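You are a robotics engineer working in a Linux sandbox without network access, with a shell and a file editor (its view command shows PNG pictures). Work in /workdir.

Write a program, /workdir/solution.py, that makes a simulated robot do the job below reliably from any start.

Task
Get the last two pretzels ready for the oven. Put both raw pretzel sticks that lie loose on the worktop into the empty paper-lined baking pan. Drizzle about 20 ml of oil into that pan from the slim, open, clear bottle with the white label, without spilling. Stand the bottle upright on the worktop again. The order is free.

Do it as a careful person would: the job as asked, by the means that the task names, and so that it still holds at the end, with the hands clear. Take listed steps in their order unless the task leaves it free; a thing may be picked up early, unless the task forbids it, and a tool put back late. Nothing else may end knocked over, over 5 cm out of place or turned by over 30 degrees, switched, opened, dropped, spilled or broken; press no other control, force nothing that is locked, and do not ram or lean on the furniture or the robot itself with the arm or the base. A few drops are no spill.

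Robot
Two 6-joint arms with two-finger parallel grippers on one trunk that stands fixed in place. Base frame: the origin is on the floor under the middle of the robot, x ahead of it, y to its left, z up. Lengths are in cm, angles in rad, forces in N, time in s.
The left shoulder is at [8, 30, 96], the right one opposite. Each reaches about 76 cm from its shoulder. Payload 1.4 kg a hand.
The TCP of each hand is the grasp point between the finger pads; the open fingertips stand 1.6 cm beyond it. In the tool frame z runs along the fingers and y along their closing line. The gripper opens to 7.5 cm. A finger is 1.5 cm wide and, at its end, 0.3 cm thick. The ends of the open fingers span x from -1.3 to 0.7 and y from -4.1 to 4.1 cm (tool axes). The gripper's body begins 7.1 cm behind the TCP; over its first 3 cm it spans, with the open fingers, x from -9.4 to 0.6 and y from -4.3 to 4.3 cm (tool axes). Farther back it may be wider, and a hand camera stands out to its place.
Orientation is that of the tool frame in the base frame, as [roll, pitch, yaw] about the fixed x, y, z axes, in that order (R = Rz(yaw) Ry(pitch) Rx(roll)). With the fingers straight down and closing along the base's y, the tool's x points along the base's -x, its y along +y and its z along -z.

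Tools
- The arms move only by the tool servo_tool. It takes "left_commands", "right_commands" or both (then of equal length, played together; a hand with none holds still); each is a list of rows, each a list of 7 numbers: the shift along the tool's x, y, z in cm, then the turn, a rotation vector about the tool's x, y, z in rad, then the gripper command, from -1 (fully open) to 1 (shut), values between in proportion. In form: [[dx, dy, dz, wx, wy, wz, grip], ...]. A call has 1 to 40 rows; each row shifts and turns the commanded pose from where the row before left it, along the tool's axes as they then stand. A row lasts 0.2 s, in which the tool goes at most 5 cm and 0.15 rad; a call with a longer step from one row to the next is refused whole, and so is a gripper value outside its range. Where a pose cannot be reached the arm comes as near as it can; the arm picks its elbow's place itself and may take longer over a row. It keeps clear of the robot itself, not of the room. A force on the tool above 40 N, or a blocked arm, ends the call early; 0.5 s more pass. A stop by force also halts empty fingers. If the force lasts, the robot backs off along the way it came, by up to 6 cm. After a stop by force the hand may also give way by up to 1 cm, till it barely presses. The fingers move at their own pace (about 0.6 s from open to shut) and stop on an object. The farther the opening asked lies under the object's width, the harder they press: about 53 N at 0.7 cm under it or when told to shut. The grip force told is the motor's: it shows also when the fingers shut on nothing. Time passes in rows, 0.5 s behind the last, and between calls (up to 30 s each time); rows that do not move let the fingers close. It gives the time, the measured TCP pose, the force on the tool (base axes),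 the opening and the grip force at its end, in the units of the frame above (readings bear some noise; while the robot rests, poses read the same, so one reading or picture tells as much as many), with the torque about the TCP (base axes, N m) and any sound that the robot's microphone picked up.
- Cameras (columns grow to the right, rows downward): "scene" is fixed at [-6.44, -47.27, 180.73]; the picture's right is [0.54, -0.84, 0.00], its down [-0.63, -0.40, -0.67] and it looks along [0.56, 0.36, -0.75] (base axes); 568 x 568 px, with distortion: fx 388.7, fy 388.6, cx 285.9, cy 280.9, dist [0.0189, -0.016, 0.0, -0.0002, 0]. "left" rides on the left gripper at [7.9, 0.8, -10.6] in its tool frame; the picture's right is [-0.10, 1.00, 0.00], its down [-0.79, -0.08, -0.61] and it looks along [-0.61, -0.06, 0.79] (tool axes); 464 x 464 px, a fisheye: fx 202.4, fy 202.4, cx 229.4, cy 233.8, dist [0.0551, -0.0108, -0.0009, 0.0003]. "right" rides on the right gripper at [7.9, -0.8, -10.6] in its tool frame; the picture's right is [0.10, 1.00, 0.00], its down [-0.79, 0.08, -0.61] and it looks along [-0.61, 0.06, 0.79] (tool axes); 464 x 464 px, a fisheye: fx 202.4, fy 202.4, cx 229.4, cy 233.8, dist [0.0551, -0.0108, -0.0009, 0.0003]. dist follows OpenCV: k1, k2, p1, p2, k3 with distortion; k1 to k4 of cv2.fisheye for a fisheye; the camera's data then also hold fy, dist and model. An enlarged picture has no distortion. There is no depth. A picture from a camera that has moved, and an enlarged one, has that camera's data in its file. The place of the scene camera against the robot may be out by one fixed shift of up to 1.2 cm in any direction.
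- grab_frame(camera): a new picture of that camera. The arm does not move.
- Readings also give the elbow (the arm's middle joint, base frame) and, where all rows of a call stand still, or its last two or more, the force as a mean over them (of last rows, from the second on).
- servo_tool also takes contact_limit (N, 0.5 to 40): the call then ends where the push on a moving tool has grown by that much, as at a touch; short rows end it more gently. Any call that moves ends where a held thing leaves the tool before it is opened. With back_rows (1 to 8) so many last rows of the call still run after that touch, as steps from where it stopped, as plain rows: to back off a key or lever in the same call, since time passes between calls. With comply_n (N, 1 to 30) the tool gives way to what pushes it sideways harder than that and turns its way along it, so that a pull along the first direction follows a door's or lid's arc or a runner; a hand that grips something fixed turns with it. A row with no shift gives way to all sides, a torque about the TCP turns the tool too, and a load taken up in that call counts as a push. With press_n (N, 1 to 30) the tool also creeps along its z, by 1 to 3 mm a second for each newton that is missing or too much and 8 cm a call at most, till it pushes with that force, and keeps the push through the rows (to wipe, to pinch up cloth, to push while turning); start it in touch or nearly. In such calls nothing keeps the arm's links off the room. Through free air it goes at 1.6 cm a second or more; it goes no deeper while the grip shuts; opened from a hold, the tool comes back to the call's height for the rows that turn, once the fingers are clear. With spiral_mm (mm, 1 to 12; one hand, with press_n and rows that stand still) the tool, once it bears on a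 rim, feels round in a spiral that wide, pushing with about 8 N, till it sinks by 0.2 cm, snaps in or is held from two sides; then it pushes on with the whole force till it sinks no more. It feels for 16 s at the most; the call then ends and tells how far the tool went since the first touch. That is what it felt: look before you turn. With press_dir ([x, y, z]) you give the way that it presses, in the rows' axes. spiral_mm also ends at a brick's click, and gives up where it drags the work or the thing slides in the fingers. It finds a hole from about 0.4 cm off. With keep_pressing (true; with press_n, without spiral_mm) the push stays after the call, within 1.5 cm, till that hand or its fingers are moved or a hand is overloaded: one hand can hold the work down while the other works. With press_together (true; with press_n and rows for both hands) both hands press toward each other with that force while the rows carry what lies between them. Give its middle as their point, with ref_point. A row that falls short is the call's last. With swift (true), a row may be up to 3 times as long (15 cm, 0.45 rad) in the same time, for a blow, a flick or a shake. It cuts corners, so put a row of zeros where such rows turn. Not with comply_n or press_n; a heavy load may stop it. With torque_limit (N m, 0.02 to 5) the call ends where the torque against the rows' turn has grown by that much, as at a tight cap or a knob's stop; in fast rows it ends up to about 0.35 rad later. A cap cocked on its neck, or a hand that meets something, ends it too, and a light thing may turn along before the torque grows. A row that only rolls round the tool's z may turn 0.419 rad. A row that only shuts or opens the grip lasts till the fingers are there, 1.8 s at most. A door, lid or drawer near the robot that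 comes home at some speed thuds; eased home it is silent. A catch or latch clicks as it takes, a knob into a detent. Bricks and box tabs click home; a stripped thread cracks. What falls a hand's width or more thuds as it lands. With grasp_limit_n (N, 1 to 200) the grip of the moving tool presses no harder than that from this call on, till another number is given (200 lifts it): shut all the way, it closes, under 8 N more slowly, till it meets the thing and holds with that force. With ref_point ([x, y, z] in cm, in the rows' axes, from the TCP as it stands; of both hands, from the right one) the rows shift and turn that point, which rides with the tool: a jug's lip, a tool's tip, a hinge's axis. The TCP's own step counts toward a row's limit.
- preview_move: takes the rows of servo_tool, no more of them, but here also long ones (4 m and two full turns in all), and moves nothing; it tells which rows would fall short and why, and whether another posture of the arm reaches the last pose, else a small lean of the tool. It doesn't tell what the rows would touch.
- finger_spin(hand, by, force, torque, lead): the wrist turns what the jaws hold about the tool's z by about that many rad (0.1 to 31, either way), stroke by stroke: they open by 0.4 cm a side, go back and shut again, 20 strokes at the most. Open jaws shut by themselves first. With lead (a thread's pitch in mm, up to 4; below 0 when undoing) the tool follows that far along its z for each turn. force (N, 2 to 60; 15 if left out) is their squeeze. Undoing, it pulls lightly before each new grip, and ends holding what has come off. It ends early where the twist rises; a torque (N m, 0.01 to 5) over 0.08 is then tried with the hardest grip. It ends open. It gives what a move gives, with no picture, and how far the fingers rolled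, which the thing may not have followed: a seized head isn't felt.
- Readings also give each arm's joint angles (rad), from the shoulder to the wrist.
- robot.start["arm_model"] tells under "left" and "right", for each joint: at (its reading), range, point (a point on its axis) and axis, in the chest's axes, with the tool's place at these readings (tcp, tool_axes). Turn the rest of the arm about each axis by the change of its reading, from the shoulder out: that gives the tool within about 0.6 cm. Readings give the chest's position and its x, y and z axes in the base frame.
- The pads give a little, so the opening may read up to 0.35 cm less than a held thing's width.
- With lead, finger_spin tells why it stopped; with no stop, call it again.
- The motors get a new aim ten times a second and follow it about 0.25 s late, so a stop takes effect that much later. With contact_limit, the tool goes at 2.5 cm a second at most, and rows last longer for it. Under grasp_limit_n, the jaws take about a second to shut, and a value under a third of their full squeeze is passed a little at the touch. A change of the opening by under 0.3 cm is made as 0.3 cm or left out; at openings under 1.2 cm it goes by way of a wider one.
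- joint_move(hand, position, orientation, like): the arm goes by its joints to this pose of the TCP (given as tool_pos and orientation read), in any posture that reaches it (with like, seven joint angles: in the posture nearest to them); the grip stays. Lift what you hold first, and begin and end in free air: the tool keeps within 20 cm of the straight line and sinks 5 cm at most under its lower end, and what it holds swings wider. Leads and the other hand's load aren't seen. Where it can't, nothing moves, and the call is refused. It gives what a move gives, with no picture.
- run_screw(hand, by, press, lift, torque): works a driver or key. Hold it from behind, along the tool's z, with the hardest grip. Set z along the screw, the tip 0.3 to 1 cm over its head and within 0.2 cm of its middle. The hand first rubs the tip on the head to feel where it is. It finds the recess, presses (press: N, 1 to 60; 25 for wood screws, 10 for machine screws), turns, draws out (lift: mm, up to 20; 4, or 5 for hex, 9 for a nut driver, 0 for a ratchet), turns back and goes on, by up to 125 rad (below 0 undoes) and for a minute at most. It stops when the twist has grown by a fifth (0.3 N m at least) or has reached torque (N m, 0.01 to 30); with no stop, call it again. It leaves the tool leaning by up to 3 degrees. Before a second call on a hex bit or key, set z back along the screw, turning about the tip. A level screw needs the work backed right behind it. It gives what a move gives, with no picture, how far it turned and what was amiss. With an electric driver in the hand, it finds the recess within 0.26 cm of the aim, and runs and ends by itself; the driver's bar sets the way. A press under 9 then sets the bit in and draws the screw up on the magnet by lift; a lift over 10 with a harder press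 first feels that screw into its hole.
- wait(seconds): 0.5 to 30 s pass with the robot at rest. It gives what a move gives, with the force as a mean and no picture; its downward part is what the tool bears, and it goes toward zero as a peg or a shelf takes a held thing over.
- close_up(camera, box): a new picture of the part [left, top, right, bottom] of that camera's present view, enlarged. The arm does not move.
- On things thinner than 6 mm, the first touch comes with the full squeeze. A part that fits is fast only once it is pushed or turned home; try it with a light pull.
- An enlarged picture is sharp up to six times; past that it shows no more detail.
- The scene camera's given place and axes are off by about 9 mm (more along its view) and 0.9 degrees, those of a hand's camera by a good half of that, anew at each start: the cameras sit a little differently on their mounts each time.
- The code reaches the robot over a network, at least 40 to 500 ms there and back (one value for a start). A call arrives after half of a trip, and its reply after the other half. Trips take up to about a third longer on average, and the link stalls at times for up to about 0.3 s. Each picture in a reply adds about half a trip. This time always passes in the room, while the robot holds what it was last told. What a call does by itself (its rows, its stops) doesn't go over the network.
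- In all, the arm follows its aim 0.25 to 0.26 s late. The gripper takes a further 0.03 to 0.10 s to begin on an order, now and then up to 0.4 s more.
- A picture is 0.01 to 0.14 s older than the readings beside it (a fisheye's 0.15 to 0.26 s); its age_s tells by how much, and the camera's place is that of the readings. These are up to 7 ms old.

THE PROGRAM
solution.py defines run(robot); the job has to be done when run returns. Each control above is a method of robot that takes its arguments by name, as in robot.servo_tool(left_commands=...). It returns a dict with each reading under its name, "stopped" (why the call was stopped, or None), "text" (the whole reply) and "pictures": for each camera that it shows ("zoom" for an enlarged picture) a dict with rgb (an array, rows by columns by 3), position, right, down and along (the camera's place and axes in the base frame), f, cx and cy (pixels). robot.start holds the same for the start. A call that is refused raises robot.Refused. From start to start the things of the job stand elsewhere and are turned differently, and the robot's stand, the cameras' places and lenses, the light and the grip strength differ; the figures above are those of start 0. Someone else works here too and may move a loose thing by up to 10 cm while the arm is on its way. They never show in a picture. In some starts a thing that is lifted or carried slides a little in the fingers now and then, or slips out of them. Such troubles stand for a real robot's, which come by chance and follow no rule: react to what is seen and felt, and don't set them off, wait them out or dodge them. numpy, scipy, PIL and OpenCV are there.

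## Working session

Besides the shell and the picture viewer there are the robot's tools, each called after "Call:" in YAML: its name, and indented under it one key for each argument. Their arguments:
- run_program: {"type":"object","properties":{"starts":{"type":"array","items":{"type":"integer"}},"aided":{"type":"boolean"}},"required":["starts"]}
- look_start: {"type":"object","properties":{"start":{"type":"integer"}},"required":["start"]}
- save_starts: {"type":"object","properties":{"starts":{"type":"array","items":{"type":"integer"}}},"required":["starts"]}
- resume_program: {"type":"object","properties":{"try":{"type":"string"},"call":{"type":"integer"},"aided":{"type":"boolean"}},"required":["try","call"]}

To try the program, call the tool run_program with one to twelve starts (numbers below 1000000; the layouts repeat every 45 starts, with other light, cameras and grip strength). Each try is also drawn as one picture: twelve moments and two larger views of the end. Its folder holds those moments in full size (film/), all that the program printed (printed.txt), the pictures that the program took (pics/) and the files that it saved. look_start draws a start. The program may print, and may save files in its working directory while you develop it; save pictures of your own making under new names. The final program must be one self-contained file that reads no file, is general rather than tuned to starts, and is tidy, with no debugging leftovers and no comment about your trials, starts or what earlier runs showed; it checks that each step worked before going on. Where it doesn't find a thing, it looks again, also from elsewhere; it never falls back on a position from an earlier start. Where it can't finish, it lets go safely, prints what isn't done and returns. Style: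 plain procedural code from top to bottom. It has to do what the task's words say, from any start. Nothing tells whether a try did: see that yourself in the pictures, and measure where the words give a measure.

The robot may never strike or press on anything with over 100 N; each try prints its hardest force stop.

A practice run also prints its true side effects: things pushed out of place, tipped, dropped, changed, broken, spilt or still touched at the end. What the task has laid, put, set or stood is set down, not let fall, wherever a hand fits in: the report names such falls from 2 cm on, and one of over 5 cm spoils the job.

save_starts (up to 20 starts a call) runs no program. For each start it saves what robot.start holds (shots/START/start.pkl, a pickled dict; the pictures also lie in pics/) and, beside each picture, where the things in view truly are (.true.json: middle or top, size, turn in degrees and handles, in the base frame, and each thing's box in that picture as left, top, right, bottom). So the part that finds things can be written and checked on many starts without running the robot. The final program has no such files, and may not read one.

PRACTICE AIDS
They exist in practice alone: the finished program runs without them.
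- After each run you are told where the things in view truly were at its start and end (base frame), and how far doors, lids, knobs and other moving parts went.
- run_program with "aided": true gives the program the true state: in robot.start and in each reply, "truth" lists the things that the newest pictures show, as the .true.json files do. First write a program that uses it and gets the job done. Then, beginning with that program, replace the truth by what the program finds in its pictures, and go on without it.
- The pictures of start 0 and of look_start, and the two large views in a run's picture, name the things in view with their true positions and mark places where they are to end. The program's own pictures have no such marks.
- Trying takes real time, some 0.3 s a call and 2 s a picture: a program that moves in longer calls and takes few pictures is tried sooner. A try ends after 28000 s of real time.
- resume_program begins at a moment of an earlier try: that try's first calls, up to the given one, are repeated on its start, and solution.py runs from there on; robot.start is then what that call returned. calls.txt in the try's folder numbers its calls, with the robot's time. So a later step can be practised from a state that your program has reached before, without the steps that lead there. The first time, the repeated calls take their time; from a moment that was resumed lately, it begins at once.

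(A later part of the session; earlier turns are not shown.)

```bash
cd /workdir && cat src/f_job.py
```

```text
# ---------------------------------------------------------------- looking the worktop over

def same_pan(a, b, within):
    twist = wrapped(bearing(a[:3, 0]) - bearing(b[:3, 0]), np.pi)
    return length(a[:3, 3] - b[:3, 3]) < within and abs(twist) < 0.25


def agreed_pan(sightings):
    """The mean pose of the sightings that back each other best, or None."""
    groups = [[(pan, sure) for pan, sure in sightings if sure > 0 and same_pan(pan, first, 9)]
              for first, _ in sightings]
    group = max(groups, key=lambda members: sum(sure for _, sure in members))
    if sum(sure for _, sure in group) < 0.4:
        return None
    pans, weights = np.array([pan for pan, _ in group]), np.array([sure for _, sure in group]) ** 2
    yaw = bearing(weights @ heading(2 * bearing(pans[:, :3, 0]))) / 2
    return pose(np.average(pans[:, :3, 3], axis=0, weights=weights), turn(yaw * UP))


def watch_pan(job, pictures):
    """Follow the pan, and what lies in it, with new pictures; says whether they show it."""
    sightings = [find_pan(picture, job.pan) for picture in pictures]
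    pan = agreed_pan(sightings)
    if pan is None:
        return False
    if same_pan(pan, job.pan, 4.5):
        job.pan = agreed_pan(sightings + [(job.pan, 0.6)])
    else:
        job.laid = [SimpleNamespace(points=stick.points + (pan - job.pan)[:3, 3]) for stick in job.laid]
        job.pan = pan
    return True


def settle_pan(job, pictures):
    """Find the pan afresh, and align the scene camera with what all cameras agree on."""
    sightings = [find_pan(picture) for picture in pictures]
    job.pan = agreed_pan(sightings)
    pan, sure = sightings[-1]
    if job.pan is not None and sure > 0.25 and same_pan(pan, job.pan, 9):
        shift = (pan - job.pan)[:3, 3]
        job.mount["scene"] = job.mount.get("scene", 0) + shift
        pictures[-1]["position"] = pictures[-1]["position"] - shift
    return job.pan is not None


def survey(job, view):
    """Pictures from both lookouts and from the scene camera; None if they don't show the pan."""
    travel(job, {hand: facing_pan(job, hand, offset) for hand, offset in zip(SIDE, VIEWS[view % len(VIEWS)])})
    pictures = [look(job, camera) for camera in ("right", "left", "scene")]
    for picture in pictures[:2]:
        hand = picture["camera"]
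        if hand not in job.mount:
            shift, match = mount_error(picture, tool(job, hand))
            if match > 0.55:
                job.mount[hand] = shift
    job.settled = (job.settled and watch_pan(job, pictures)) or settle_pan(job, pictures)
    return pictures if job.settled else None


def check_pan(job, hand):
    """Follow the pan if it has been moved while this hand is busy; one picture will do if it has not."""
    pictures = []
    for camera in (other(hand), "scene", hand):
        pictures.append(look(job, camera))
        pan, sure = find_pan(pictures[-1], job.pan)
        if sure > 0.2 and same_pan(pan, job.pan, 3.5):
            return
    watch_pan(job, pictures)


def lies_in(pan, dough):
    return (rim_gap(pan, dough.points) > 0).mean() > 0.75


def is_loose_stick(pan, dough):
    return dough.odd < 12 and within_reach(dough.middle) and rim_gap(pan, dough.middle) < 3 and not lies_in(pan, dough)


def loose_sticks(job, pictures):
    """The sticks that are yet to be laid, the likeliest first; the scene camera's view corrects the count."""
    views = [find_dough(picture) for picture in pictures]
    inside = [dough for dough in views[-1] if lies_in(job.pan, dough)]
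    count = np.digitize(sum(dough.area for dough in inside), (20, 85))
    if count > len(job.laid):
        job.laid = [SimpleNamespace(points=np.concatenate([dough.points for dough in inside]))] * count
    views = [[dough for dough in view if is_loose_stick(job.pan, dough)] for view in views]
    del job.laid[max(0, 2 - sum(stick.odd < 3 for stick in views[-1])):]

    def doubt(stick):
        return stick.odd + 3 * sum(length(stick.middle - place) < 5 for place in job.missed)

    views = [sorted(sticks, key=doubt)[:2 - len(job.laid)] for sticks in views]
    return max(views, key=lambda sticks: sum(1 / (3 + doubt(stick)) for stick in sticks))


def sight_bottle(job, picture, near=None):
    """Foot and axis of the bottle, confirmed in an enlarged picture; or None."""
    for foot, axis, match in find_bottles(picture, near):
        if match > 0.3 and abs(foot[2] - WORKTOP) < 14:
            enlarged = look(job, picture["camera"], box_around(picture, foot + 5 * axis, 8))
            foot, axis, match = fit_bottle(enlarged, foot, axis, (0.3, 0.12, 0.05))
            if match > 0.46:
                return foot, axis
    return None


def locate_bottle(job, pictures):
    """Note where the bottle stands; says whether a hand's camera shows it."""
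    for picture in pictures[:2]:
        found = sight_bottle(job, picture)
        if found:
            job.bottle = on_worktop(picture, found[0])
            return True
    return False


# ---------------------------------------------------------------- the sticks

def spot_stick(job, picture, place, within):
    """The loose stick that lies nearest to the place, or None."""
    sticks = [dough for dough in find_dough(picture)
              if is_loose_stick(job.pan, dough) and length(dough.middle - place) < within]
    return min(sticks, key=lambda stick: length(stick.middle - place) + stick.odd / 2, default=None)


def line_up(job, hand, stick, kept):
    """Bring the open fingers close over the stick; gives it, its picture and the poses to take and lay it; or None."""
    for _ in range(5):
        plan = plan_transfer(hand, pinches(hand, stick, job.pan, job.bottle), job.laid + kept, job.pan, job.bottle)
        if plan is None or not travel(job, {hand: raised(hand, plan[0], job.pan, job.bottle)}):
            return None
        take, lay = plan
        near = np.clip(WORKTOP + 14 - carried(take, [[7.9, 0, -10.6]])[0, 2], 4, 10)
        for allowed in (3.0, 2.0):
            picture = look(job, hand)
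            seen = spot_stick(job, picture, stick.middle, 16)
            if seen is None:
                return None
            twist = wrapped(seen.angle - stick.angle, np.pi)
            miss = length(seen.middle - stick.middle) + 5 * abs(twist)
            take = pose(seen.middle, turn(twist * UP)) @ shifted(take, -stick.middle)
            stick = seen
            if miss > allowed or not fits(hand, take, job.pan, job.bottle, 0.05):
                break
            if allowed < 3:
                return stick, picture, take, lay
            over = backed(take, near)
            job.opening[hand] = ASTRIDE
            if not glide(job, hand, over if fits(hand, over, slack=0.05) else raised(hand, take, job.pan, job.bottle)):
                return None
    return None


def feel_worktop(job, hand, take, start, rows):
    """How much higher than expected the fingertips meet the worktop, by the arm's readings."""
    take = backed(take, abs(take[2, 1]) * (job.opening[hand] - BESIDE) / 2)
    if not glide(job, hand, backed(take, start)):
        return np.inf
    touch_down(job, hand, 2, rows, (take - backed(take, 1))[:3, 3])
    return tool(job, hand)[2, 3] - take[2, 3]


def pick_stick(job, hand, stick, picture, take):
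    """Set the fingertips on the worktop astride the stick's middle and pinch it gently; gives the arm's sag, or None."""
    glide(job, hand, backed(take, 3.5))
    sag = feel_worktop(job, hand, take, 2.2, 14)
    if sag > 2.6:
        return None
    seen = spot_stick(job, dict(picture, position=picture["position"] - sag * UP), stick.middle, 5) or stick
    take = shifted(take, seen.middle - stick.middle + sag * UP)
    glide(job, hand, backed(take, 1.2))
    job.opening[hand] = BESIDE
    sag += feel_worktop(job, hand, take, 0.8, 9)
    if sag > 2.6:
        return None
    job.opening[hand] = PINCHED
    for _ in range(2):
        if follow(job, {hand: [shifted(tool(job, hand), 0.1 * UP)] * 9}, grasp_limit_n=DOUGH_GRIP):
            break
    return sag if job.reading[hand + "_opening"] > PINCHED + 0.15 else None


def ferry(job, hand, low):
    """Carry the sagging stick in one move, high over the paper's edge, till it hangs above this pose."""
    def paths():
        now = tool(job, hand)
        first, last = (raised(hand, place, job.pan, job.bottle, CARRY_HEIGHT) for place in (now, low))
        return {hand: np.concatenate([straight(now, first), plan_route(hand, first, last, job.pan, job.bottle)])}

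    return persist(job, paths)


def carry_stick(job, hand, take, lay, kept):
    """Bring the stick over a free place in the pan, or else back; gives the pose for laying it down."""
    for _ in range(3):
        if not ferry(job, hand, lay):
            break
        pan = job.pan
        check_pan(job, hand)
        if same_pan(job.pan, pan, 2):
            return lay
        plan = plan_transfer(hand, take[None], job.laid + kept, job.pan, job.bottle)
        if plan is None:
            break
        lay = plan[1]
    ferry(job, hand, take)
    return take


def release_stick(job, hand, low):
    """Open the fingers a little and lift them clear."""
    set_opening(job, hand, RELEASED, 3, grasp_limit_n=200)
    glide(job, hand, backed(tool(job, hand), 3.0))
    job.opening[hand] = FULL_OPENING
    glide(job, hand, raised(hand, low, job.pan, job.bottle))


def put_down(job, hand, low):
    """Lower the stick till it lies, and let go."""
    glide(job, hand, shifted(low, 1.5 * UP), 4.0)
    glide(job, hand, low, 1.5)
    release_stick(job, hand, low)


def move_stick(job, loose):
    """One try at bringing the first of the loose sticks into the pan."""
    plan = plan_sticks(loose, job.laid, job.pan, job.bottle)
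    if plan is None:
        return False
    hand, kept = plan
    make_room(job, hand)
    lined_up = line_up(job, hand, loose[0], kept)
    if lined_up is None:
        return False
    stick, picture, take, lay = lined_up
    sag = pick_stick(job, hand, stick, picture, take)
    if sag is None:
        release_stick(job, hand, take)
        return False
    lay = carry_stick(job, hand, take, lay, kept)
    put_down(job, hand, shifted(lay, (sag + STICK_DROP) * UP))
    laid = [dough for dough in find_dough(look(job, hand)) if lies_in(job.pan, dough) and stick_gap(lay[:3, 3], [dough]) < 3]
    job.laid += laid[:1]
    return bool(laid)


def lay_sticks(job):
    view = 0
    for _ in range(9):
        pictures = survey(job, view)
        loose = pictures and loose_sticks(job, pictures)
        if len(job.laid) == 2:
            return
        if not loose:
            view += 1
            continue
        locate_bottle(job, pictures)
        if not move_stick(job, loose):
            job.missed.append(loose[0].middle)
            view += 1
        job.opening = dict.fromkeys(SIDE, FULL_OPENING)


# ---------------------------------------------------------------- taking and returning the bottle

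def standing(foot, axis, azimuth):
    """The pose of a bottle with this foot and axis, its x toward the azimuth."""
    y = unit(np.cross(axis, heading(azimuth)))
    return pose(foot, np.column_stack([np.cross(y, axis), y, axis]))


def holds_bottle(job, hand):
    return abs(job.reading[hand + "_opening"] - 2 * BOTTLE_RADIUS) < 0.7


def track_bottle(job, hold):
    """An enlarged picture of the held bottle's foot, and the bottle's pose; notes any sliding in the fingers."""
    picture = look(job, hold.hand, hold.box)
    bottle = camera_pose(picture) @ np.linalg.inv(camera_pose(hold.seen[0])) @ hold.seen[1]
    slid = follow_label(picture, bottle, hold.seen)
    if slid is not None:
        bottle, hold.seen = slid, (picture, slid)
    hold.held = np.linalg.inv(tool(job, hold.hand)) @ bottle
    return picture, bottle


def close_in(job, hand, azimuth, dip):
    """Bring the open fingers around the bottle, looking at each step; gives the bottle's pose, or None."""
    grasp = side_grasp(job.bottle, azimuth, dip)
    if not travel(job, {hand: stood_off(grasp, STAND_OFF)}):
        return None
    for ahead, allowed in ((6.0, 3.0), (2.5, 1.8), (0.0, 1.2)):
        found = sight_bottle(job, look(job, hand), job.bottle)
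        if found is None:
            job.bottle_seen = False
            break
        bottle = standing(*found, azimuth)
        aim = bottle @ side_grasp(np.zeros(3), 0.0, dip)
        aim[2, 3] = np.clip(aim[2, 3], grasp[2, 3] - 0.5, grasp[2, 3] + 1)
        job.bottle = np.append(aim[:2, 3], WORKTOP)
        if length(aim[:3, 3] - grasp[:3, 3]) > allowed or not fits(hand, stood_off(aim, -0.7), slack=0.04):
            break
        grasp = aim
        if not (glide(job, hand, stood_off(grasp, ahead + 0.5), 2.0) and glide(job, hand, stood_off(grasp, ahead))):
            break
    else:
        return bottle
    back_away(job, hand, grasp)
    return None


def back_away(job, hand, grasp):
    """Draw the open fingers back from the bottle."""
    if dot((grasp - tool(job, hand))[:3, 3], heading(bearing(grasp[:3, 2]))) < 6:
        glide(job, hand, stood_off(grasp, 6), 2.0)
    glide(job, hand, stood_off(grasp, STAND_OFF))


def let_go(job, hand):
    set_opening(job, hand, FULL_OPENING)
    back_away(job, hand, tool(job, hand))


def take_bottle(job):
    """Grip the bottle around its label; gives the hold, or None."""
    for _ in range(4):
        plan = job.bottle_seen and plan_side_grasp(job.bottle, job.pan, job.laid)
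        if not plan:
            break
        hand = plan[0]
        make_room(job, hand)
        bottle = close_in(job, *plan)
        if bottle is None:
            continue
        set_opening(job, hand, 0.0, 6, grasp_limit_n=BOTTLE_GRIP)
        if not holds_bottle(job, hand):
            let_go(job, hand)
            continue
        box = box_around(look(job, hand), carried(bottle, [1.7 * UP])[0], 4.8)
        picture = look(job, hand, box)
        foot, axis, match = max((fit_bottle(picture, bottle[:3, 3], bottle[:3, 2], gaps, (1, 0, 1.5, 0), lean)
                                 for gaps, lean in (((0.1, 0.04), 0.02), ((0.6, 0.25, 0.1, 0.04), 0.06))),
                                key=lambda fit: fit[2])
        if match < 0.38:
            let_go(job, hand)
            continue
        home = standing(foot, axis, plan[1])
        return SimpleNamespace(hand=hand, box=box, home=home, seen=(picture, home),
                               held=np.linalg.inv(tool(job, hand)) @ home)
    return None


def carry_bottle(job, hold, bottle):
    """Lead the held bottle straight to this pose, and see how it sits in the fingers there."""
    arrived = glide(job, hold.hand, bottle @ np.linalg.inv(hold.held)) and holds_bottle(job, hold.hand)
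    track_bottle(job, hold)
    return arrived


def stand_bottle(job, hold):
    """Set the bottle down where it stood and let go; says whether it is seen standing."""
    if holds_bottle(job, hold.hand):
        for height in (BOTTLE_LIFT, 2.5):
            carry_bottle(job, hold, shifted(hold.home, height * UP))
        glide(job, hold.hand, shifted(hold.home, 0.8 * UP) @ np.linalg.inv(hold.held))
        touch_down(job, hold.hand, 3, 10, -UP)
    let_go(job, hold.hand)
    return sight_bottle(job, look(job, hold.hand), hold.home[:3, 3]) is not None


# ---------------------------------------------------------------- pouring

def tilt_of(job, hold):
    return np.arccos(np.clip((tool(job, hold.hand) @ hold.held)[2, 2], -1, 1)) + hold.misread


def tilting(hold, first, last, twist=0.11):
    """The tool's way that takes the bottle from one tilt to another over the spout's spot."""
    def poses(share):
        return pouring(hold.spout, first + share * (last - first) - hold.misread) @ np.linalg.inv(hold.held)

    return timed(poses, twist=twist)


def tilt_bottle(job, hold, tilt):
    arrived = persist(job, lambda: {hold.hand: tilting(hold, tilt_of(job, hold), tilt)})
    return arrived and holds_bottle(job, hold.hand)


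def pour_portion(job, hold, tilt, rest):
    """Tip the bottle to the tilt for the time of a portion and back to rest, in one move."""
    if not tilt_bottle(job, hold, tilt - 8 * DEG):
        return False
    tipping = tilting(hold, tilt_of(job, hold), tilt, 0.07)
    staying = tipping[-1:].repeat(round(PORTION_TIME / 0.2) - 2, 0)
    path = np.concatenate([tipping, staying, tilting(hold, tilt, rest)])
    return follow(job, {hold.hand: path}) or tilt_bottle(job, hold, rest)


def find_vertical(job, hold):
    """Learn by how much the arm misreads the tilt, which decides the flow; says whether that worked."""
    pictures = []
    for tilt in PLUMB_TILTS:
        if not tilt_bottle(job, hold, tilt):
            return False
        pictures.append(look(job, hold.hand))
    hold.up, support = plumb_line(pictures)
    axis = (tool(job, hold.hand) @ hold.held)[:3, 2]
    hold.misread = np.arccos(axis @ hold.up) - np.arccos(axis[2])
    return support > 2.5


def read_gauge(job, hold, tilt):
    """What the bottle holds, gauged at this tilt, and the match; or None."""
    if abs(tilt_of(job, hold) - tilt) > 3 * DEG and not tilt_bottle(job, hold, tilt):
        return None
    order(job, "wait", seconds=1.2)
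    picture, bottle = track_bottle(job, hold)
    level, match = oil_level(picture, bottle[:3, 3], bottle[:3, 2], hold.up)
    volume = volume_below(np.arccos(bottle[:3, 2] @ hold.up), level)
    return SimpleNamespace(tilt=tilt, volume=volume, match=match) if match > 0.42 else None


def first_gauges(job, hold):
    """The gaugings before pouring that agree with one another, the clearest first."""
    gauges = [gauge for gauge in (read_gauge(job, hold, tilt) for tilt in GAUGE_TILTS) if gauge]
    gauges = [gauge for gauge in gauges if abs(gauge.volume - np.median([each.volume for each in gauges])) < 8]
    return sorted(gauges, key=lambda gauge: 0.3 * abs(gauge.tilt - 69 * DEG) - min(gauge.match, 0.65))


def oil_gone(job, hold, gauges):
    """What has left the bottle since those gaugings, read at the same tilt; or None."""
    for first in gauges:
        now = read_gauge(job, hold, first.tilt)
        if now and -6 < first.volume - now.volume < 60:
            return first.volume - now.volume
    return None


def over_pan(job, hold):
    """Whether the spout's spot still lies well within the pan."""
    check_pan(job, hold.hand)
    return rim_gap(job.pan, hold.spout.spot) > 6


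def drizzle(job, hold):
    """Pour in ever smaller portions, gauging what is left in the bottle after each and learning how it flows."""
    gauges = find_vertical(job, hold) and first_gauges(job, hold)
    if not gauges:
        return
    volume = np.median([gauge.volume for gauge in gauges])
    job.fill = job.fill or volume
    before = job.poured = max(job.poured, job.fill - volume - 6)
    lead, most = 0.0, 3.0
    for _ in range(12):
        missing, left = OIL_WANTED - job.poured, volume - job.poured + before
        if missing < 1.3 or not over_pan(job, hold):
            break
        aim = min(most, 0.45 * missing + 0.6)
        tilt = solve(lambda t: outflow(left, t + lead) - aim, 70 * DEG, MOST_TILT)
        job.poured += aim
        gone = oil_gone(job, hold, gauges) if pour_portion(job, hold, tilt, gauges[0].tilt) else None
        if gone is None:
            break
        job.poured = before + gone
        portion = max(job.poured - OIL_WANTED + missing, 0.3)
        lead = solve(lambda e: outflow(left, tilt + e) - portion, -12 * DEG, 12 * DEG)
        most = 3.0 + 2 * portion


def oil_missing(job):
    return OIL_WANTED - job.poured > 2.5


def use_bottle(job):
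    """One try at pouring the oil and standing the bottle back."""
    hold = take_bottle(job)
    if hold is None:
        return
    lifted = carry_bottle(job, hold, shifted(hold.home, BOTTLE_LIFT * UP))
    for sides in ((-1, 1), (-1, 1), (1, -1)):
        hold.spout = lifted and oil_missing(job) and plan_spout(hold.hand, hold.held, job.pan, job.laid, sides)
        if not hold.spout:
            break
        hold.spout.spot[2] += np.clip(hold.home[2, 3] - WORKTOP, 0, 2.5)
        hold.misread = 0.0
        if not carry_bottle(job, hold, pouring(hold.spout, np.array(0.0))):
            break
        if over_pan(job, hold):
            drizzle(job, hold)
            tilt_bottle(job, hold, 0.0)
    job.bottle_stands = stand_bottle(job, hold)


def pour_oil(job):
    for view in range(1, 7):
        pictures = survey(job, view)
        job.bottle_seen = bool(pictures) and locate_bottle(job, pictures)
        if job.bottle_seen:
            job.bottle_stands = True
            if oil_missing(job):
                use_bottle(job)
        if job.bottle_stands and not oil_missing(job):
            return


# ---------------------------------------------------------------- the job

def run(robot):
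    job = SimpleNamespace(robot=robot, reading=robot.start, opening=dict.fromkeys(SIDE, FULL_OPENING), mount={},
                          pan=None, settled=False, laid=[], missed=[], bottle=None, bottle_stands=True,
                          fill=None, poured=0.0)
    job.pan = agreed_pan([find_pan(dict(robot.start["pictures"]["scene"], camera="scene"))])
    rise(job)
    lay_sticks(job)
    pour_oil(job)
    travel(job, {hand: lookout(hand, 0.0) for hand in SIDE})

    print("Sticks laid in the pan: %d. Oil poured: %.1f ml." % (len(job.laid), job.poured))
    if len(job.laid) < 2:
        print("Not done: %d of the two sticks could not be laid in the pan." % (2 - len(job.laid)))
    if oil_missing(job):
        print("Not done: about %.0f ml of oil are still missing." % (OIL_WANTED - job.poured))
    if not job.bottle_stands:
        print("Not done: the bottle was not seen standing upright again.")
```

```bash
cd /workdir && cat src/c_bot.py
```

```text
# ---------------------------------------------------------------- finding the bottle

def above_fingers(picture, points):
    """Whether points lie in the part of a picture that the camera's own gripper leaves free."""
    if picture["camera"] == "scene":
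        return np.ones(points.shape[:-1], bool)
    ray = points - picture["position"]
    return ray @ picture["down"] < -0.12 * (ray @ picture["along"])


def oily(step):
    """How much a step in log colour is like the one from oil to a pale surface, which gains most in blue."""
    return np.minimum(step[..., 2], 4 * (step[..., 2] - step[..., :2].max(-1)))


def bottle_match(picture, colours, foot, axis, gap, weights):
    """How well bottles match; the weights are for the label's lower and upper edge, the sides and the oily foot."""
    toward = picture["position"] - foot
    lost = ((foot[:, 2] - WORKTOP) / (1 + 0.06 * length(toward))) ** 2
    toward = toward - along(dot(toward, axis), axis)
    bulge = 1 / np.sqrt(1 - np.minimum(BOTTLE_RADIUS / length(toward), 0.7) ** 2)
    front = unit(toward)
    side = np.cross(axis, front)

    def at(ahead, aside, height, scale=1.0):
        ahead, aside, height = np.broadcast_arrays(ahead, aside, height)
        points = (foot[:, None] + along(ahead, front[:, None]) + along(aside, along(scale, side)[:, None])
                  + along(height, axis[:, None]))
        values, seen = sample(picture, colours, points)
        return values, seen & above_fingers(picture, points)

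    def match(step, seen):
        return (np.tanh(step) * seen).sum(1) / np.maximum(seen.sum(1), seen.shape[1] / 2)

    def across_ring(radius, height, gap):
        around = np.linspace(-1.15, 1.15, 15)
        (upper, seen), (lower, _) = (at(radius * np.cos(around), radius * np.sin(around), height + s) for s in (gap, -gap))
        return upper - lower, seen

    sign, height = combinations([-1.0, 1.0], np.linspace(0.9, 10.0, 20))
    (inner, _), (outer, seen_side) = (at(0.0, sign * (BOTTLE_RADIUS + s), height, bulge) for s in (-gap, gap))
    flank = inner - outer
    if gap < 0.25:
        inner, outer = (at(0.0, sign * (BOTTLE_RADIUS + 3 * s), height, bulge)[0] for s in (-gap, gap))
        flank = 1.5 * flank - 0.5 * (inner - outer)
    low, seen_low = across_ring(BOTTLE_RADIUS, LABEL_LOW, gap)
    high, seen_high = across_ring(BOTTLE_RADIUS, LABEL_HIGH, gap)
    base, seen_base = across_ring(BORE[0], BORE_AT[0], gap + 0.1)
    sign, height = combinations([-1.0, 1.0], np.linspace(0.7, 1.4, 4))
    (band, seen_band), (beside, _) = (at(ahead, sign * (BOTTLE_RADIUS + s), height, bulge)
                                      for ahead, s in ((1.0, -gap - 0.35), (0.0, gap + 0.1)))
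    around, height = combinations(np.linspace(-0.9, 0.9, 5), np.linspace(LABEL_LOW + 0.8, LABEL_HIGH - 0.8, 6))
    label, seen_label = at(BOTTLE_RADIUS * np.cos(around), BOTTLE_RADIUS * np.sin(around), height)
    stain = np.ptp(label, axis=-1) / 0.3 + np.maximum(0, -0.7 - label.mean(-1)) / 0.5
    cues = [match(oily(low) / 0.4, seen_low),
            match(-high.mean(-1) / 0.15, seen_high),
            match((np.abs(flank).max(-1) + np.abs(flank[..., 0] - flank[..., 2])) / 0.2, seen_side),
            match(oily(np.hstack([-base, beside - band])) / 0.35, np.hstack([seen_base, seen_band]))]
    return np.average(cues, axis=0, weights=weights) - 0.4 * match(stain ** 2, seen_label) - 0.02 * lost


def fit_bottle(picture, foot, axis, gaps, weights=(1, 0.7, 1.5, 1), lean=0.04):
    """Foot, axis and match of the bottle, searched ever more finely around a guess."""
    sight = foot + LABEL_LOW * axis - picture["position"]
    sight = unit(sight - BOTTLE_RADIUS * heading(bearing(sight)))
    side = unit(np.cross(axis, sight))
    shifts = np.array([sight, side, np.cross(sight, side)])
    leans = np.array([np.cross(side, axis), side])
    distance = length(foot - picture["position"])
    per_cm = picture["f"] / distance

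    def placed(g):
        tilted = unit(axis + g[:, 3:] @ leans)
        return foot + g[:, :3] @ shifts + 2 * (axis - tilted), tilted

    def score(g):
        return bottle_match(picture, colours, *placed(g), gap, weights) - 0.004 * dot(g[:, 3:], g[:, 3:]) / lean ** 2

    guess, white = np.zeros(5), worktop_white(picture, log_colours(picture, 1.0))
    for gap in np.maximum(gaps, 1 / per_cm):
        colours = log_colours(picture, max(0.6, 0.5 * gap * per_cm), 0.2 * per_cm) - white
        guess, match = search(score, guess, [0.35 * gap * distance, 1.5 * gap, 1.2 * gap, lean, lean / 2], 7, 200)
    foot, axis = placed(guess[None])
    return foot[0], axis[0], match


def find_bottles(picture, near=None):
    """Foot, axis and match of upright bottles with a white label over a band of oil, the likeliest first."""
    eye = picture["position"]
    image = log_colours(picture, 1.0)
    colours = image - worktop_white(picture, image)
    grid = ground_grid(WORKTOP, 0.7)
    front = along(BOTTLE_RADIUS, heading(bearing(eye - grid))) + UP
    (ground, _), (band, seen), (label, _) = (sample(picture, colours, grid + front + h * UP) for h in (-2.5, 0, 1.8))
    likely = np.minimum(oily(label - band), (ground - band)[..., 2] + 0.1)
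    likely *= seen * (label.mean(-1) > -0.7) * (np.abs(yellow(label)) < 0.25)
    likely *= within_reach(grid, 8) if near is None else length(grid - near) < 16
    best = np.argsort(-likely.ravel())[:min(900, (likely > 0.15).sum())]
    if not len(best):
        return []
    grid, front = grid.reshape(-1, 3)[best], front.reshape(-1, 3)[best]
    feet = np.concatenate([eye + scale * (grid + front - eye) - front for scale in (0.72, 0.85, 1.0, 1.17)])
    scores = bottle_match(picture, colours, feet, np.tile(UP, (len(feet), 1)), 0.6, (1, 1, 1, 1.3))
    found = []
    while len(found) < 3 and scores.max() > 0.25:
        foot = feet[scores.argmax()]
        found.append(fit_bottle(picture, foot, UP, (0.5, 0.2, 0.08)))
        scores[length(np.cross(feet - eye, unit(foot - eye))) < 4] = 0
    return sorted(found, key=lambda fit: -fit[2])


def label_reader(picture, blur):
    """A function that gives the print on the near side of the label for each of some poses of the bottle."""
    image = log_colours(picture, blur)[..., 2]
    detail = np.tanh((image - cv2.GaussianBlur(image, (0, 0), 3 * blur)) / 0.25)
    around, height = combinations(np.pi + np.linspace(-0.9, 0.9, 45), LABEL_LOW + np.linspace(-0.05, 3.3, 40))
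    points = BOTTLE_RADIUS * heading(around) + along(height, UP)

    def read(bottles):
        values = sample(picture, detail, carried(bottles, points))[0]
        return unit(values - values.mean(1, keepdims=True) + 1e-6)

    return read


def follow_label(picture, bottle, earlier):
    """The bottle's pose if it has slid or turned in the fingers since the earlier picture and pose; else None."""
    pivot, spread = pose(3.5 * UP, np.eye(3)), np.array([0.5, 0.5, 0.06, 0.1])

    def moved(g):
        slide = pose(np.insert(g[:, :2], 1, 0, axis=1), turn(np.insert(g[:, 2:], 0, 0, axis=1)))
        return bottle @ pivot @ slide @ np.linalg.inv(pivot)

    def likeness(blur):
        read, wanted = label_reader(picture, blur), label_reader(earlier[0], blur)(earlier[1][None])[0]
        return lambda g: read(moved(g)) @ wanted - 0.005 * dot(g / spread, g / spread)

    fine = likeness(1.2)
    unmoved = fine(np.zeros((1, 4)))[0]
    if unmoved > 0.75:
        return None
    middling, found = likeness(3), []
    for blur in (4, 7, 11):
        guess, _ = search(likeness(blur), np.zeros(4), spread, 5, 300)
        guess, _ = search(middling, guess, 0.35 * spread, 5, 150)
        found.append(search(fine, guess, 0.1 * spread, 6, 120))
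    guess, match = max(found, key=lambda fit: fit[1])
    return moved(guess[None])[0] if match > max(0.45, unmoved + 0.1) else None


def on_worktop(picture, foot):
    """The place on the worktop that has this point's bearing and distance from the camera."""
    eye = picture["position"]
    reach = np.sqrt(max(length(foot - eye) ** 2 - (eye[2] - WORKTOP) ** 2, 0))
    return np.append(eye[:2], WORKTOP) + reach * heading(bearing(foot - eye))


def mount_error(picture, tool):
    """Where the fully open fingers appear against where they are, in tool axes, and the match."""
    image = log_colours(picture, 0.7)
    s = np.linspace(0, 1, 8)[:, None]
    inner = (1 - s) * [-1.3, 3.75, 0.4] + s * [-3.6, 3.75, -2.6]
    outer = (1 - s) * [0.65, 4.84, -2.1] + s * [0.65, 5.85, -4.4]
    tip = (1 - s[::2]) * [0.65, 4.25, 0.0] + s[::2] * [0.65, 4.7, -1.7]
    edge = np.concatenate([inner, outer, tip])
    outward = np.array([[0, -1, 0]] * 8 + [[0, 1, 0]] * 12)
    edge, outward = (np.concatenate([a, a * [1, -1, 1]]) for a in (edge, outward))

    def score(shift, gap):
        beside, finger = (sample(picture, image, carried(tool, edge + shift[:, None] + d * outward))[0] for d in (gap, -gap))
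        return np.tanh((beside - finger).max(-1) / 0.5).mean(1) - 0.01 * dot(shift, shift)

    shift, _ = search(lambda g: score(g, 0.25), np.zeros(3), [0.5] * 3, 5, 200)
    return search(lambda g: score(g, 0.08), shift, [0.2] * 3, 5, 200)


# ---------------------------------------------------------------- gauging the oil

def volume_below(tilt, level):
    """What the tilted bottle holds below a level, which is counted from the middle of its foot."""
    height = np.linspace(BORE_AT[0], BOTTLE_HEIGHT, 300)
    radius = np.interp(height, BORE_AT, BORE)
    depth = np.clip((level - height * np.cos(tilt)) / (radius * np.sin(tilt)), -1, 1)
    return float((radius ** 2 * (np.arccos(-depth) + depth * np.sqrt(1 - depth ** 2))).mean() * np.ptp(height))


def shore(axis, up, level, height, side):
    """Points where the oil's surface meets the wall, at a height of the bottle and on one side of it."""
    upright = up @ axis
    across = up - upright * axis
    rise = (level - height * upright) / length(across)
    half = np.sqrt(np.maximum(np.interp(height, BORE_AT, BORE) ** 2 - rise ** 2, 0))
    return along(height, axis) + along(rise, unit(across)) + along(side * half, np.cross(axis, unit(across)))


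def oil_level(picture, foot, axis, up):
    """The level, from the foot, at which a pale line or a step parts the olive surface from the amber oil; and the match."""
    image = log_colours(picture, 0.7)
    tint = yellow(image) - np.median(yellow(image)[image[..., 2] > np.percentile(image[..., 2], 70)])
    layers = np.dstack([image[..., 2] - tint, tint, image[..., 0] - image[..., 1], image[..., 0]])
    near = np.sign((picture["position"] - foot) @ np.cross(axis, up))
    level, slope = combinations(np.arange(-1.2, 2.3, 0.0125), np.arange(-0.06, 0.061, 0.02))
    height = np.linspace(0.4, 1.65, 26)
    line = level[:, None] + slope[:, None] * (height - 1)
    above, on, below, deep = (sample(picture, layers, foot + shore(axis, up, line + d, height, near))[0]
                              for d in (0.06, 0, -0.06, -0.25))
    pale = np.tanh(np.maximum(0, on - np.maximum(above, below))[..., 0] / 0.15)
    redder = np.tanh((below - above)[..., 2] / 0.1)
    step = np.tanh(np.abs(below - above)[..., 3] / 0.2)
    amber = np.clip(np.maximum(below, deep)[..., 1] / 0.25, 0, 1)
    scores = ((pale + redder + step) * amber).sum(1) / np.maximum(amber.sum(1), 0.65 * len(height)) / 3
    weights = np.exp((scores - scores.max()) / 0.03) * (np.abs(level - level[scores.argmax()]) < 0.1)
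    return np.average(level, weights=weights), scores.max()


def brim_tilt(volume):
    """The tilt at which this much oil just reaches the lip."""
    tilts = np.arange(104, 84, -0.5) * DEG
    kept = [volume_below(tilt, BOTTLE_HEIGHT * np.cos(tilt) - BORE[-1] * np.sin(tilt)) for tilt in tilts]
    return np.interp(volume, kept, tilts)


def guess_flows(volume, poured, count=3000):
    """Guesses of the tilt at which the flow sets in, of how fast it grows, and of the gauge's zero."""
    random = np.random.default_rng(0)
    return SimpleNamespace(random=random, rise=(brim_tilt(volume - 20) - brim_tilt(volume)) / 20,
                           onset=brim_tilt(volume) + (0.5 + 0.8 * random.standard_t(4, count)) * DEG,
                           gain=1.4 * random.lognormal(0, 0.5, count), zero=random.normal(poured, 0.7, count),
                           poured=np.full(count, float(poured)))


def portion(flows, tilts):
    """What runs over the lip in the time of one portion, for each guess."""
    amount = 0.0
    for _ in range(15):
        head = np.maximum(0, tilts - flows.onset - flows.rise * amount) / DEG
        amount = amount + np.minimum(flows.gain * head ** 2.2 * PORTION_TIME / 15, 8 * head)
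    return amount


def next_tilt(flows):
    """The steepest tilt that is unlikely to bring the oil in the pan much over what is wanted."""
    shaky = flows.random.normal(0, TILT_NOISE, len(flows.onset))
    tilts = np.minimum(np.median(flows.onset) + np.arange(-2, 3, 0.05) * DEG, MOST_TILT)
    most = np.percentile(flows.poured + portion(flows, tilts[:, None] + shaky), 93, axis=1)
    return tilts[np.searchsorted(most[1:], OIL_WANTED + 2.5)]


def note_portion(flows, tilt, gone):
    """Count a portion in, and keep the guesses that agree with what the gauge finds gone, if it was read."""
    count = len(flows.onset)
    amount = portion(flows, flows.random.normal(tilt, TILT_NOISE, count))
    flows.poured = flows.poured + amount
    flows.onset = flows.onset + flows.rise * amount + flows.random.normal(0, 0.6 * TILT_NOISE, count)
    if gone is not None:
        weights = (1 + ((flows.poured - flows.zero - gone) / 2.5) ** 2) ** -3.5
        kept = flows.random.choice(count, count, p=weights / weights.sum())
        flows.onset, flows.gain, flows.zero, flows.poured = (
            each[kept] for each in (flows.onset, flows.gain, flows.zero, flows.poured))
```

```bash
cd /workdir && cat src/d_plan.py src/e_move.py
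```

```text
# ---------------------------------------------------------------- planning

def pinch(place, angle, lean, cant):
    """The tool astride a stick, fingertips on the worktop: leaning along the stick, canted across it."""
    axes = turn(along(cant, heading(angle))) @ pointing(angle, np.pi / 2 - lean)
    tips = np.array([[x, y, 1.6] for x in (-0.8, 0.7) for y in (-2.0, 2.0)])
    height = WORKTOP - (axes[..., 2, :] @ tips.T).min(-1)
    middle = place * [1, 1, 0] + STICK_MIDDLE * UP
    return pose(middle + along((height - STICK_MIDDLE) / axes[..., 2, 2], axes[..., 2]), axes)


def lean_of(poses):
    return np.arcsin(dot(poses[..., :3, 2], unit(np.cross(poses[..., :3, 1], UP))))


def stick_points(middle, angle):
    return middle[..., None, :] + along(np.linspace(-STICK_HALF, STICK_HALF, 7), heading(angle)[..., None, :])


def rim_gap(pan, points):
    return (PAN_FLOOR_HALF - np.abs(in_pan_axes(pan, points))).min(-1)


def stick_gap(points, sticks):
    gaps = np.full(points.shape[:-1], 30.0)
    for stick in sticks:
        gaps = np.minimum(gaps, length((points[..., None, :] - stick.points)[..., :2]).min(-1))
    return gaps


def strain(hand, poses):
    """A cost for canted fingers and for a nearly straight elbow, with which the arm is least exact."""
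    return (poses[..., 2, 1] / 0.25) ** 2 + 3 * np.maximum(0, 0.9 - joints(hand, poses)[..., 2])


def backed(poses, height):
    """The tool lifted within the plane midway between its fingers."""
    up = UP - poses[2, 1] * poses[:3, 1]
    return shifted(poses, height * up / up[2])


def raised(hand, low, pan, bottle, height=HOVER_HEIGHT):
    """The pose lifted to the height, the fingers swung outward as little as the arm needs."""
    hinge = np.cross(heading(bearing(low[:3, 3] - arm_base(hand))), UP)
    options = pose(np.append(low[:2, 3], height), turn(along(np.arange(0, 55, 3) * DEG, hinge)) @ low[:3, :3])
    return options[fits(hand, options, pan, bottle).argmax()]


def workable(hand, low, pan, bottle):
    """Whether the arm reaches these poses and can lift the tool straight off them."""
    return fits(hand, low, pan, bottle) & fits(hand, shifted(low, 4 * UP), slack=0.07)


def pinches(hand, stick, pan, bottle):
    """The poses in which the hand can take the stick."""
    flip, lean, cant = combinations([0, np.pi], np.arange(-24, 49, 6) * DEG, np.arange(-36, 37, 3) * DEG)
    poses = pinch(stick.middle, stick.angle + flip, lean, cant)
    return poses[workable(hand, poses, pan, bottle)]


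def berths(pan, laid):
    """Places for a stick in the pan, with a cost for lying askew, near the rim or near laid sticks."""
    u, v, yaw = combinations(np.arange(-12, 12.1, 1.5), np.arange(-7.5, 7.6, 1.5), np.arange(0, 180, 15) * DEG)
    middle, angle = carried(pan, np.column_stack([u, v, 0 * u])), yaw + bearing(pan[:3, 0])
    points = stick_points(middle, angle)
    rim = rim_gap(pan, points).min(-1)
    cost = (0.6 * np.maximum(0, 4.5 - rim) ** 2 + crowding(stick_gap(points, laid).min(-1))
            + 0.3 * np.abs(np.sin(2 * yaw)))
    room = (rim > 1.8) & (cost < 10)
    return middle[room], angle[room], cost[room]


def crowding(gap):
    return 0.5 * np.maximum(0, 8 - gap) ** 2 + 100 * (gap < 4)


def transfers(hand, takes, places, pan, bottle):
    """For each place in the pan: the least cost, and the poses for taking a stick and laying it there."""
    middle, angle, cost = places
    flip, dip = combinations([0, np.pi], np.arange(86, 35, -5) * DEG)
    angle = angle[:, None] + flip
    fingers = pointing(bearing(middle - arm_base(hand))[:, None], dip)[..., 2]
    lean = np.arcsin(dot(fingers, heading(angle)))
    cant = np.arctan2(dot(fingers, heading(angle + np.pi / 2)), -fingers[..., 2])
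    lays = pinch(middle[:, None], angle, lean, cant)
    good = workable(hand, shifted(lays, STICK_DROP * UP), pan, bottle) & (np.abs(cant) < 38 * DEG)
    if not good.any() or not len(takes):
        return np.full(len(middle), np.inf), lays[:, 0], lays[:, 0]
    slant = np.abs(lean[good][:, None] - lean_of(takes))
    twist = np.abs(joints(hand, lays[good])[:, None, 5] - joints(hand, takes)[:, 5])
    pairs = strain(hand, takes) + 0.6 * strain(hand, lays[good])[:, None] + (slant / (13 * DEG)) ** 2 + 0.6 * twist
    total, take = np.full(good.shape, np.inf), np.zeros(good.shape, int)
    total[good], take[good] = pairs.min(1), pairs.argmin(1)
    best = np.arange(len(middle)), total.argmin(1)
    return cost + total[best], takes[take[best]], lays[best]


def plan_sticks(loose, laid, pan, bottle):
    """The hand for the first loose stick, and the place to keep free for the second; or None."""
    places = berths(pan, laid)
    costs = [np.array([transfers(hand, pinches(hand, stick, pan, bottle), places, pan, bottle)[0] for hand in SIDE])
             for stick in loose]
    if not np.isfinite(costs[0]).any():
        return None
    first, kept = costs[0].min(0).argmin(), []
    if len(loose) > 1 and np.isfinite(costs[1]).any():
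        points = stick_points(*places[:2])
        gaps = np.array([length(points[:, :, None] - other).min((1, 2)) for other in points])
        total = costs[0].min(0)[:, None] + costs[1].min(0) + crowding(gaps)
        first, second = np.unravel_index(total.argmin(), total.shape)
        kept = [SimpleNamespace(points=points[second])]
    return list(SIDE)[costs[0][:, first].argmin()], kept


def plan_transfer(hand, takes, others, pan, bottle):
    """The best of these poses for taking a stick, and the pose for laying it down; or None."""
    cost, take, lay = transfers(hand, takes, berths(pan, others), pan, bottle)
    return (take[cost.argmin()], lay[cost.argmin()]) if np.isfinite(cost).any() else None


def side_grasp(foot, azimuth, dip):
    """The tool around the label, so high that its camera sees the band of oil from just above."""
    return pose(foot + along(3.9 + 7.9 * np.cos(dip) - 10.6 * np.sin(dip), UP), pointing(azimuth, dip))


def stood_off(grasp, back):
    """The tool drawn back level from the bottle, and raised once the fingers are clear of it."""
    back = np.asarray(back, float)
    return shifted(grasp, along(-back, heading(bearing(grasp[:3, 2]))) + along(0.7 * np.maximum(0, back - 6), UP))


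def pouring(spout, tilt):
    """Poses of the bottle, tilted toward the spout's spot and just clear of the pan."""
    toward = heading(spout.azimuth + spout.side * 70 * DEG)
    sine, cosine = np.sin(tilt), np.cos(tilt)
    foot = spout.spot - along(BOTTLE_HEIGHT * sine + 12 * cosine ** 2, toward)
    foot[..., 2] = spout.spot[2] + BOTTLE_LIFT + BOTTLE_RADIUS * sine - np.minimum(0, 17 * cosine)
    return pose(foot, turn(along(tilt, np.cross(UP, toward))) @ turn(spout.azimuth * UP))


def plan_spout(hand, held, pan, laid, sides=(-1, 1)):
    """Where and from which side to pour with the bottle held so in the hand, or None."""
    u, v = combinations(np.arange(-8, 8.1, 2), np.arange(-4, 4.1, 2))
    spots = carried(pan, np.column_stack([u, v, 0 * u]))
    merit = (np.minimum(rim_gap(pan, spots), 10.5) + 0.5 * np.minimum(stick_gap(spots, laid), 6)
             - 0.02 * length(spots - arm_base(hand)))
    tilts = np.append(np.array([0, 25, 50, 70, 90]) * DEG, MOST_TILT)
    for side in np.array(sides) * SIDE[hand]:
        for spot in spots[np.argsort(-merit)]:
            for skew in np.array([-12, -22, -2, -32, 8, 18]) * DEG:
                spout = SimpleNamespace(spot=spot, side=side, azimuth=bearing(spot - arm_base(hand)) + side * skew)
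                if fits(hand, pouring(spout, tilts) @ np.linalg.inv(held), pan, slack=0.13).all():
                    return spout
    return None


def plan_side_grasp(foot, pan, laid):
    """Hand, azimuth and dip for taking the bottle so that it can be poured from, or None."""
    choices = []
    for hand in SIDE:
        for skew, dip in zip(*combinations(np.arange(-50, 51, 10) * DEG, np.arange(20, 4, -5) * DEG)):
            azimuth = bearing(foot - arm_base(hand)) + skew
            grasp = side_grasp(foot, azimuth, dip)
            way = np.concatenate([stood_off(grasp, [-1.5, 3, 6, 9, STAND_OFF]), [shifted(grasp, BOTTLE_LIFT * UP)]])
            if fits(hand, way, pan).all():
                near_pan = max(0, 11 + rim_gap(pan, carried(way[:3], [[7.9, 0, -10.6]])).max())
                cost = abs(skew) / 0.26 - dip / 0.09 + length(foot - arm_base(hand)) / 10 + near_pan / 2
                choices.append((cost + 3 * strain(hand, way[0]), hand, azimuth, dip))
    for _, hand, azimuth, dip in sorted(choices):
        if plan_spout(hand, np.linalg.inv(side_grasp(foot, azimuth, dip)) @ pose(foot, turn(azimuth * UP)), pan, laid):
            return hand, azimuth, dip
    return None


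def plan_route(hand, start, goal, pan, bottle):
    """Rows from start to goal: direct if that is clear, else drawn in and raised on the way."""
    first, last = (lookout(hand, bearing(p[:3, 3] - arm_base(hand))) for p in (start, goal))
    for stops in ([], [last], [first], [first, last]):
        stops = [start] + stops + [goal]
        path = np.concatenate([swung(hand, a, b) for a, b in zip(stops, stops[1:])])
        between = (length(path[:, :3, 3] - start[:3, 3]) > 3) & (length(path[:, :3, 3] - goal[:3, 3]) > 3)
        clear = fits(hand, path, pan, bottle, 0.0) & (path[:, 2, 3] > min(start[2, 3], goal[2, 3]) - 1.5)
        if clear[between].all():
            break
    return path


# ---------------------------------------------------------------- moving and looking

def order(job, control, **arguments):
    reply = getattr(job.robot, control)(**arguments)
    if "left_tool_pos" in reply:
        job.reading = reply
    return reply


def tool(job, hand):
    axes = Rotation.from_euler("xyz", job.reading[hand + "_orientation"]).as_matrix()
    return pose(np.array(job.reading[hand + "_tool_pos"], float), axes)


def is_at(job, hand, goal):
    now = tool(job, hand)
    return length(now[:3, 3] - goal[:3, 3]) < 3 and length(turn_between(now, goal)) < 0.2


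def follow(job, paths, **options):
    """Lead the hands through their poses, one a row, and say whether they got to the end."""
    paths = {hand: [tool(job, hand), *straight(tool(job, hand), path[0]), *path[1:]] for hand, path in paths.items()}
    count = max(len(path) for path in paths.values()) - 1
    paths = {hand: path + path[-1:] * (count + 1 - len(path)) for hand, path in paths.items()}
    for first in range(0, count, 40):
        rows = {}
        for hand, path in paths.items():
            grip = 1 - 2 * job.opening[hand] / FULL_OPENING
            rows[hand + "_commands"] = [np.hstack([(b - a)[:3, 3] @ a[:3, :3], turn_between(a, b), grip]).tolist()
                                        for a, b in zip(path[first:first + 40], path[first + 1:])]
        if order(job, "servo_tool", **rows, **options)["stopped"]:
            return False
        if not all(is_at(job, hand, path[min(first + 40, count)]) for hand, path in paths.items()):
            return False
    return True


def persist(job, paths):
    """Follow paths(), taking them up anew where an arm only fell short or the held thing shifted."""
    for _ in range(3):
        if follow(job, paths()):
            return True
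        if job.reading["stopped"] and "left the tool" not in job.reading["stopped"]:
            break
    return False


def glide(job, hand, goal, step=3.0):
    return persist(job, lambda: {hand: straight(tool(job, hand), goal, step)})


def travel(job, goals):
    """Bring the hands to their goals by clear routes."""
    return persist(job, lambda: {hand: plan_route(hand, tool(job, hand), goal, job.pan, job.bottle)
                                 for hand, goal in goals.items()})


def set_opening(job, hand, opening, rows=1, **options):
    job.opening[hand] = opening
    return follow(job, {hand: [tool(job, hand)] * rows}, **options)


def touch_down(job, hand, force, rows, direction):
    """Sink until the hand, or what it holds, bears lightly on what is under it."""
    now = tool(job, hand)
    follow(job, {hand: [now] * rows}, press_n=force, press_dir=(unit(direction) @ now[:3, :3]).tolist())


def rise(job):
    """Both hands go straight up, clear of the worktop's edge, and on to a lookout."""
    paths = {}
    for hand in SIDE:
        now = tool(job, hand)
        azimuth = bearing(now[:3, 3] - arm_base(hand))
        up = pose(np.append(now[:2, 3], max(now[2, 3], WORKTOP + 13)), pointing(azimuth, 70 * DEG))
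        paths[hand] = np.concatenate([straight(now, up), swung(hand, up, lookout(hand, azimuth))])
    follow(job, paths)


def facing_pan(job, hand, offset, inward=45 * DEG):
    """The lookout toward the pan, turned by the offset, and not too far toward the other arm."""
    toward = -SIDE[hand] * 15 * DEG if job.pan is None else bearing(job.pan[:3, 3] - arm_base(hand))
    return lookout(hand, SIDE[hand] * np.clip(SIDE[hand] * (toward + offset), -inward, 50 * DEG))


def other(hand):
    return "left" if hand == "right" else "right"


def make_room(job, hand):
    """The other arm keeps out of the way, and watches the pan."""
    travel(job, {other(hand): facing_pan(job, other(hand), -SIDE[hand] * 25 * DEG, 20 * DEG)})


def look(job, camera, box=None):
    """A new picture, or an enlarged part of the view, with the camera's place corrected for its mount."""
    if box is None:
        picture = order(job, "grab_frame", camera=camera)["pictures"][camera]
    else:
        picture = order(job, "close_up", camera=camera, box=box)["pictures"]["zoom"]
    shift = job.mount.get(camera, np.zeros(3))
    if camera in SIDE:
        shift = tool(job, camera)[:3, :3] @ shift
    return dict(picture, camera=camera, position=picture["position"] - shift)


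def box_around(picture, point, radius):
    size = len(picture["rgb"])
    half = np.clip(radius * picture["f"] / length(point - picture["position"]), size / 12, size / 3)
    middle = np.clip(project(picture, point)[0], [half, half + size / 15], size - half)
    return np.concatenate([middle - half, middle + half]).astype(int).tolist()
```

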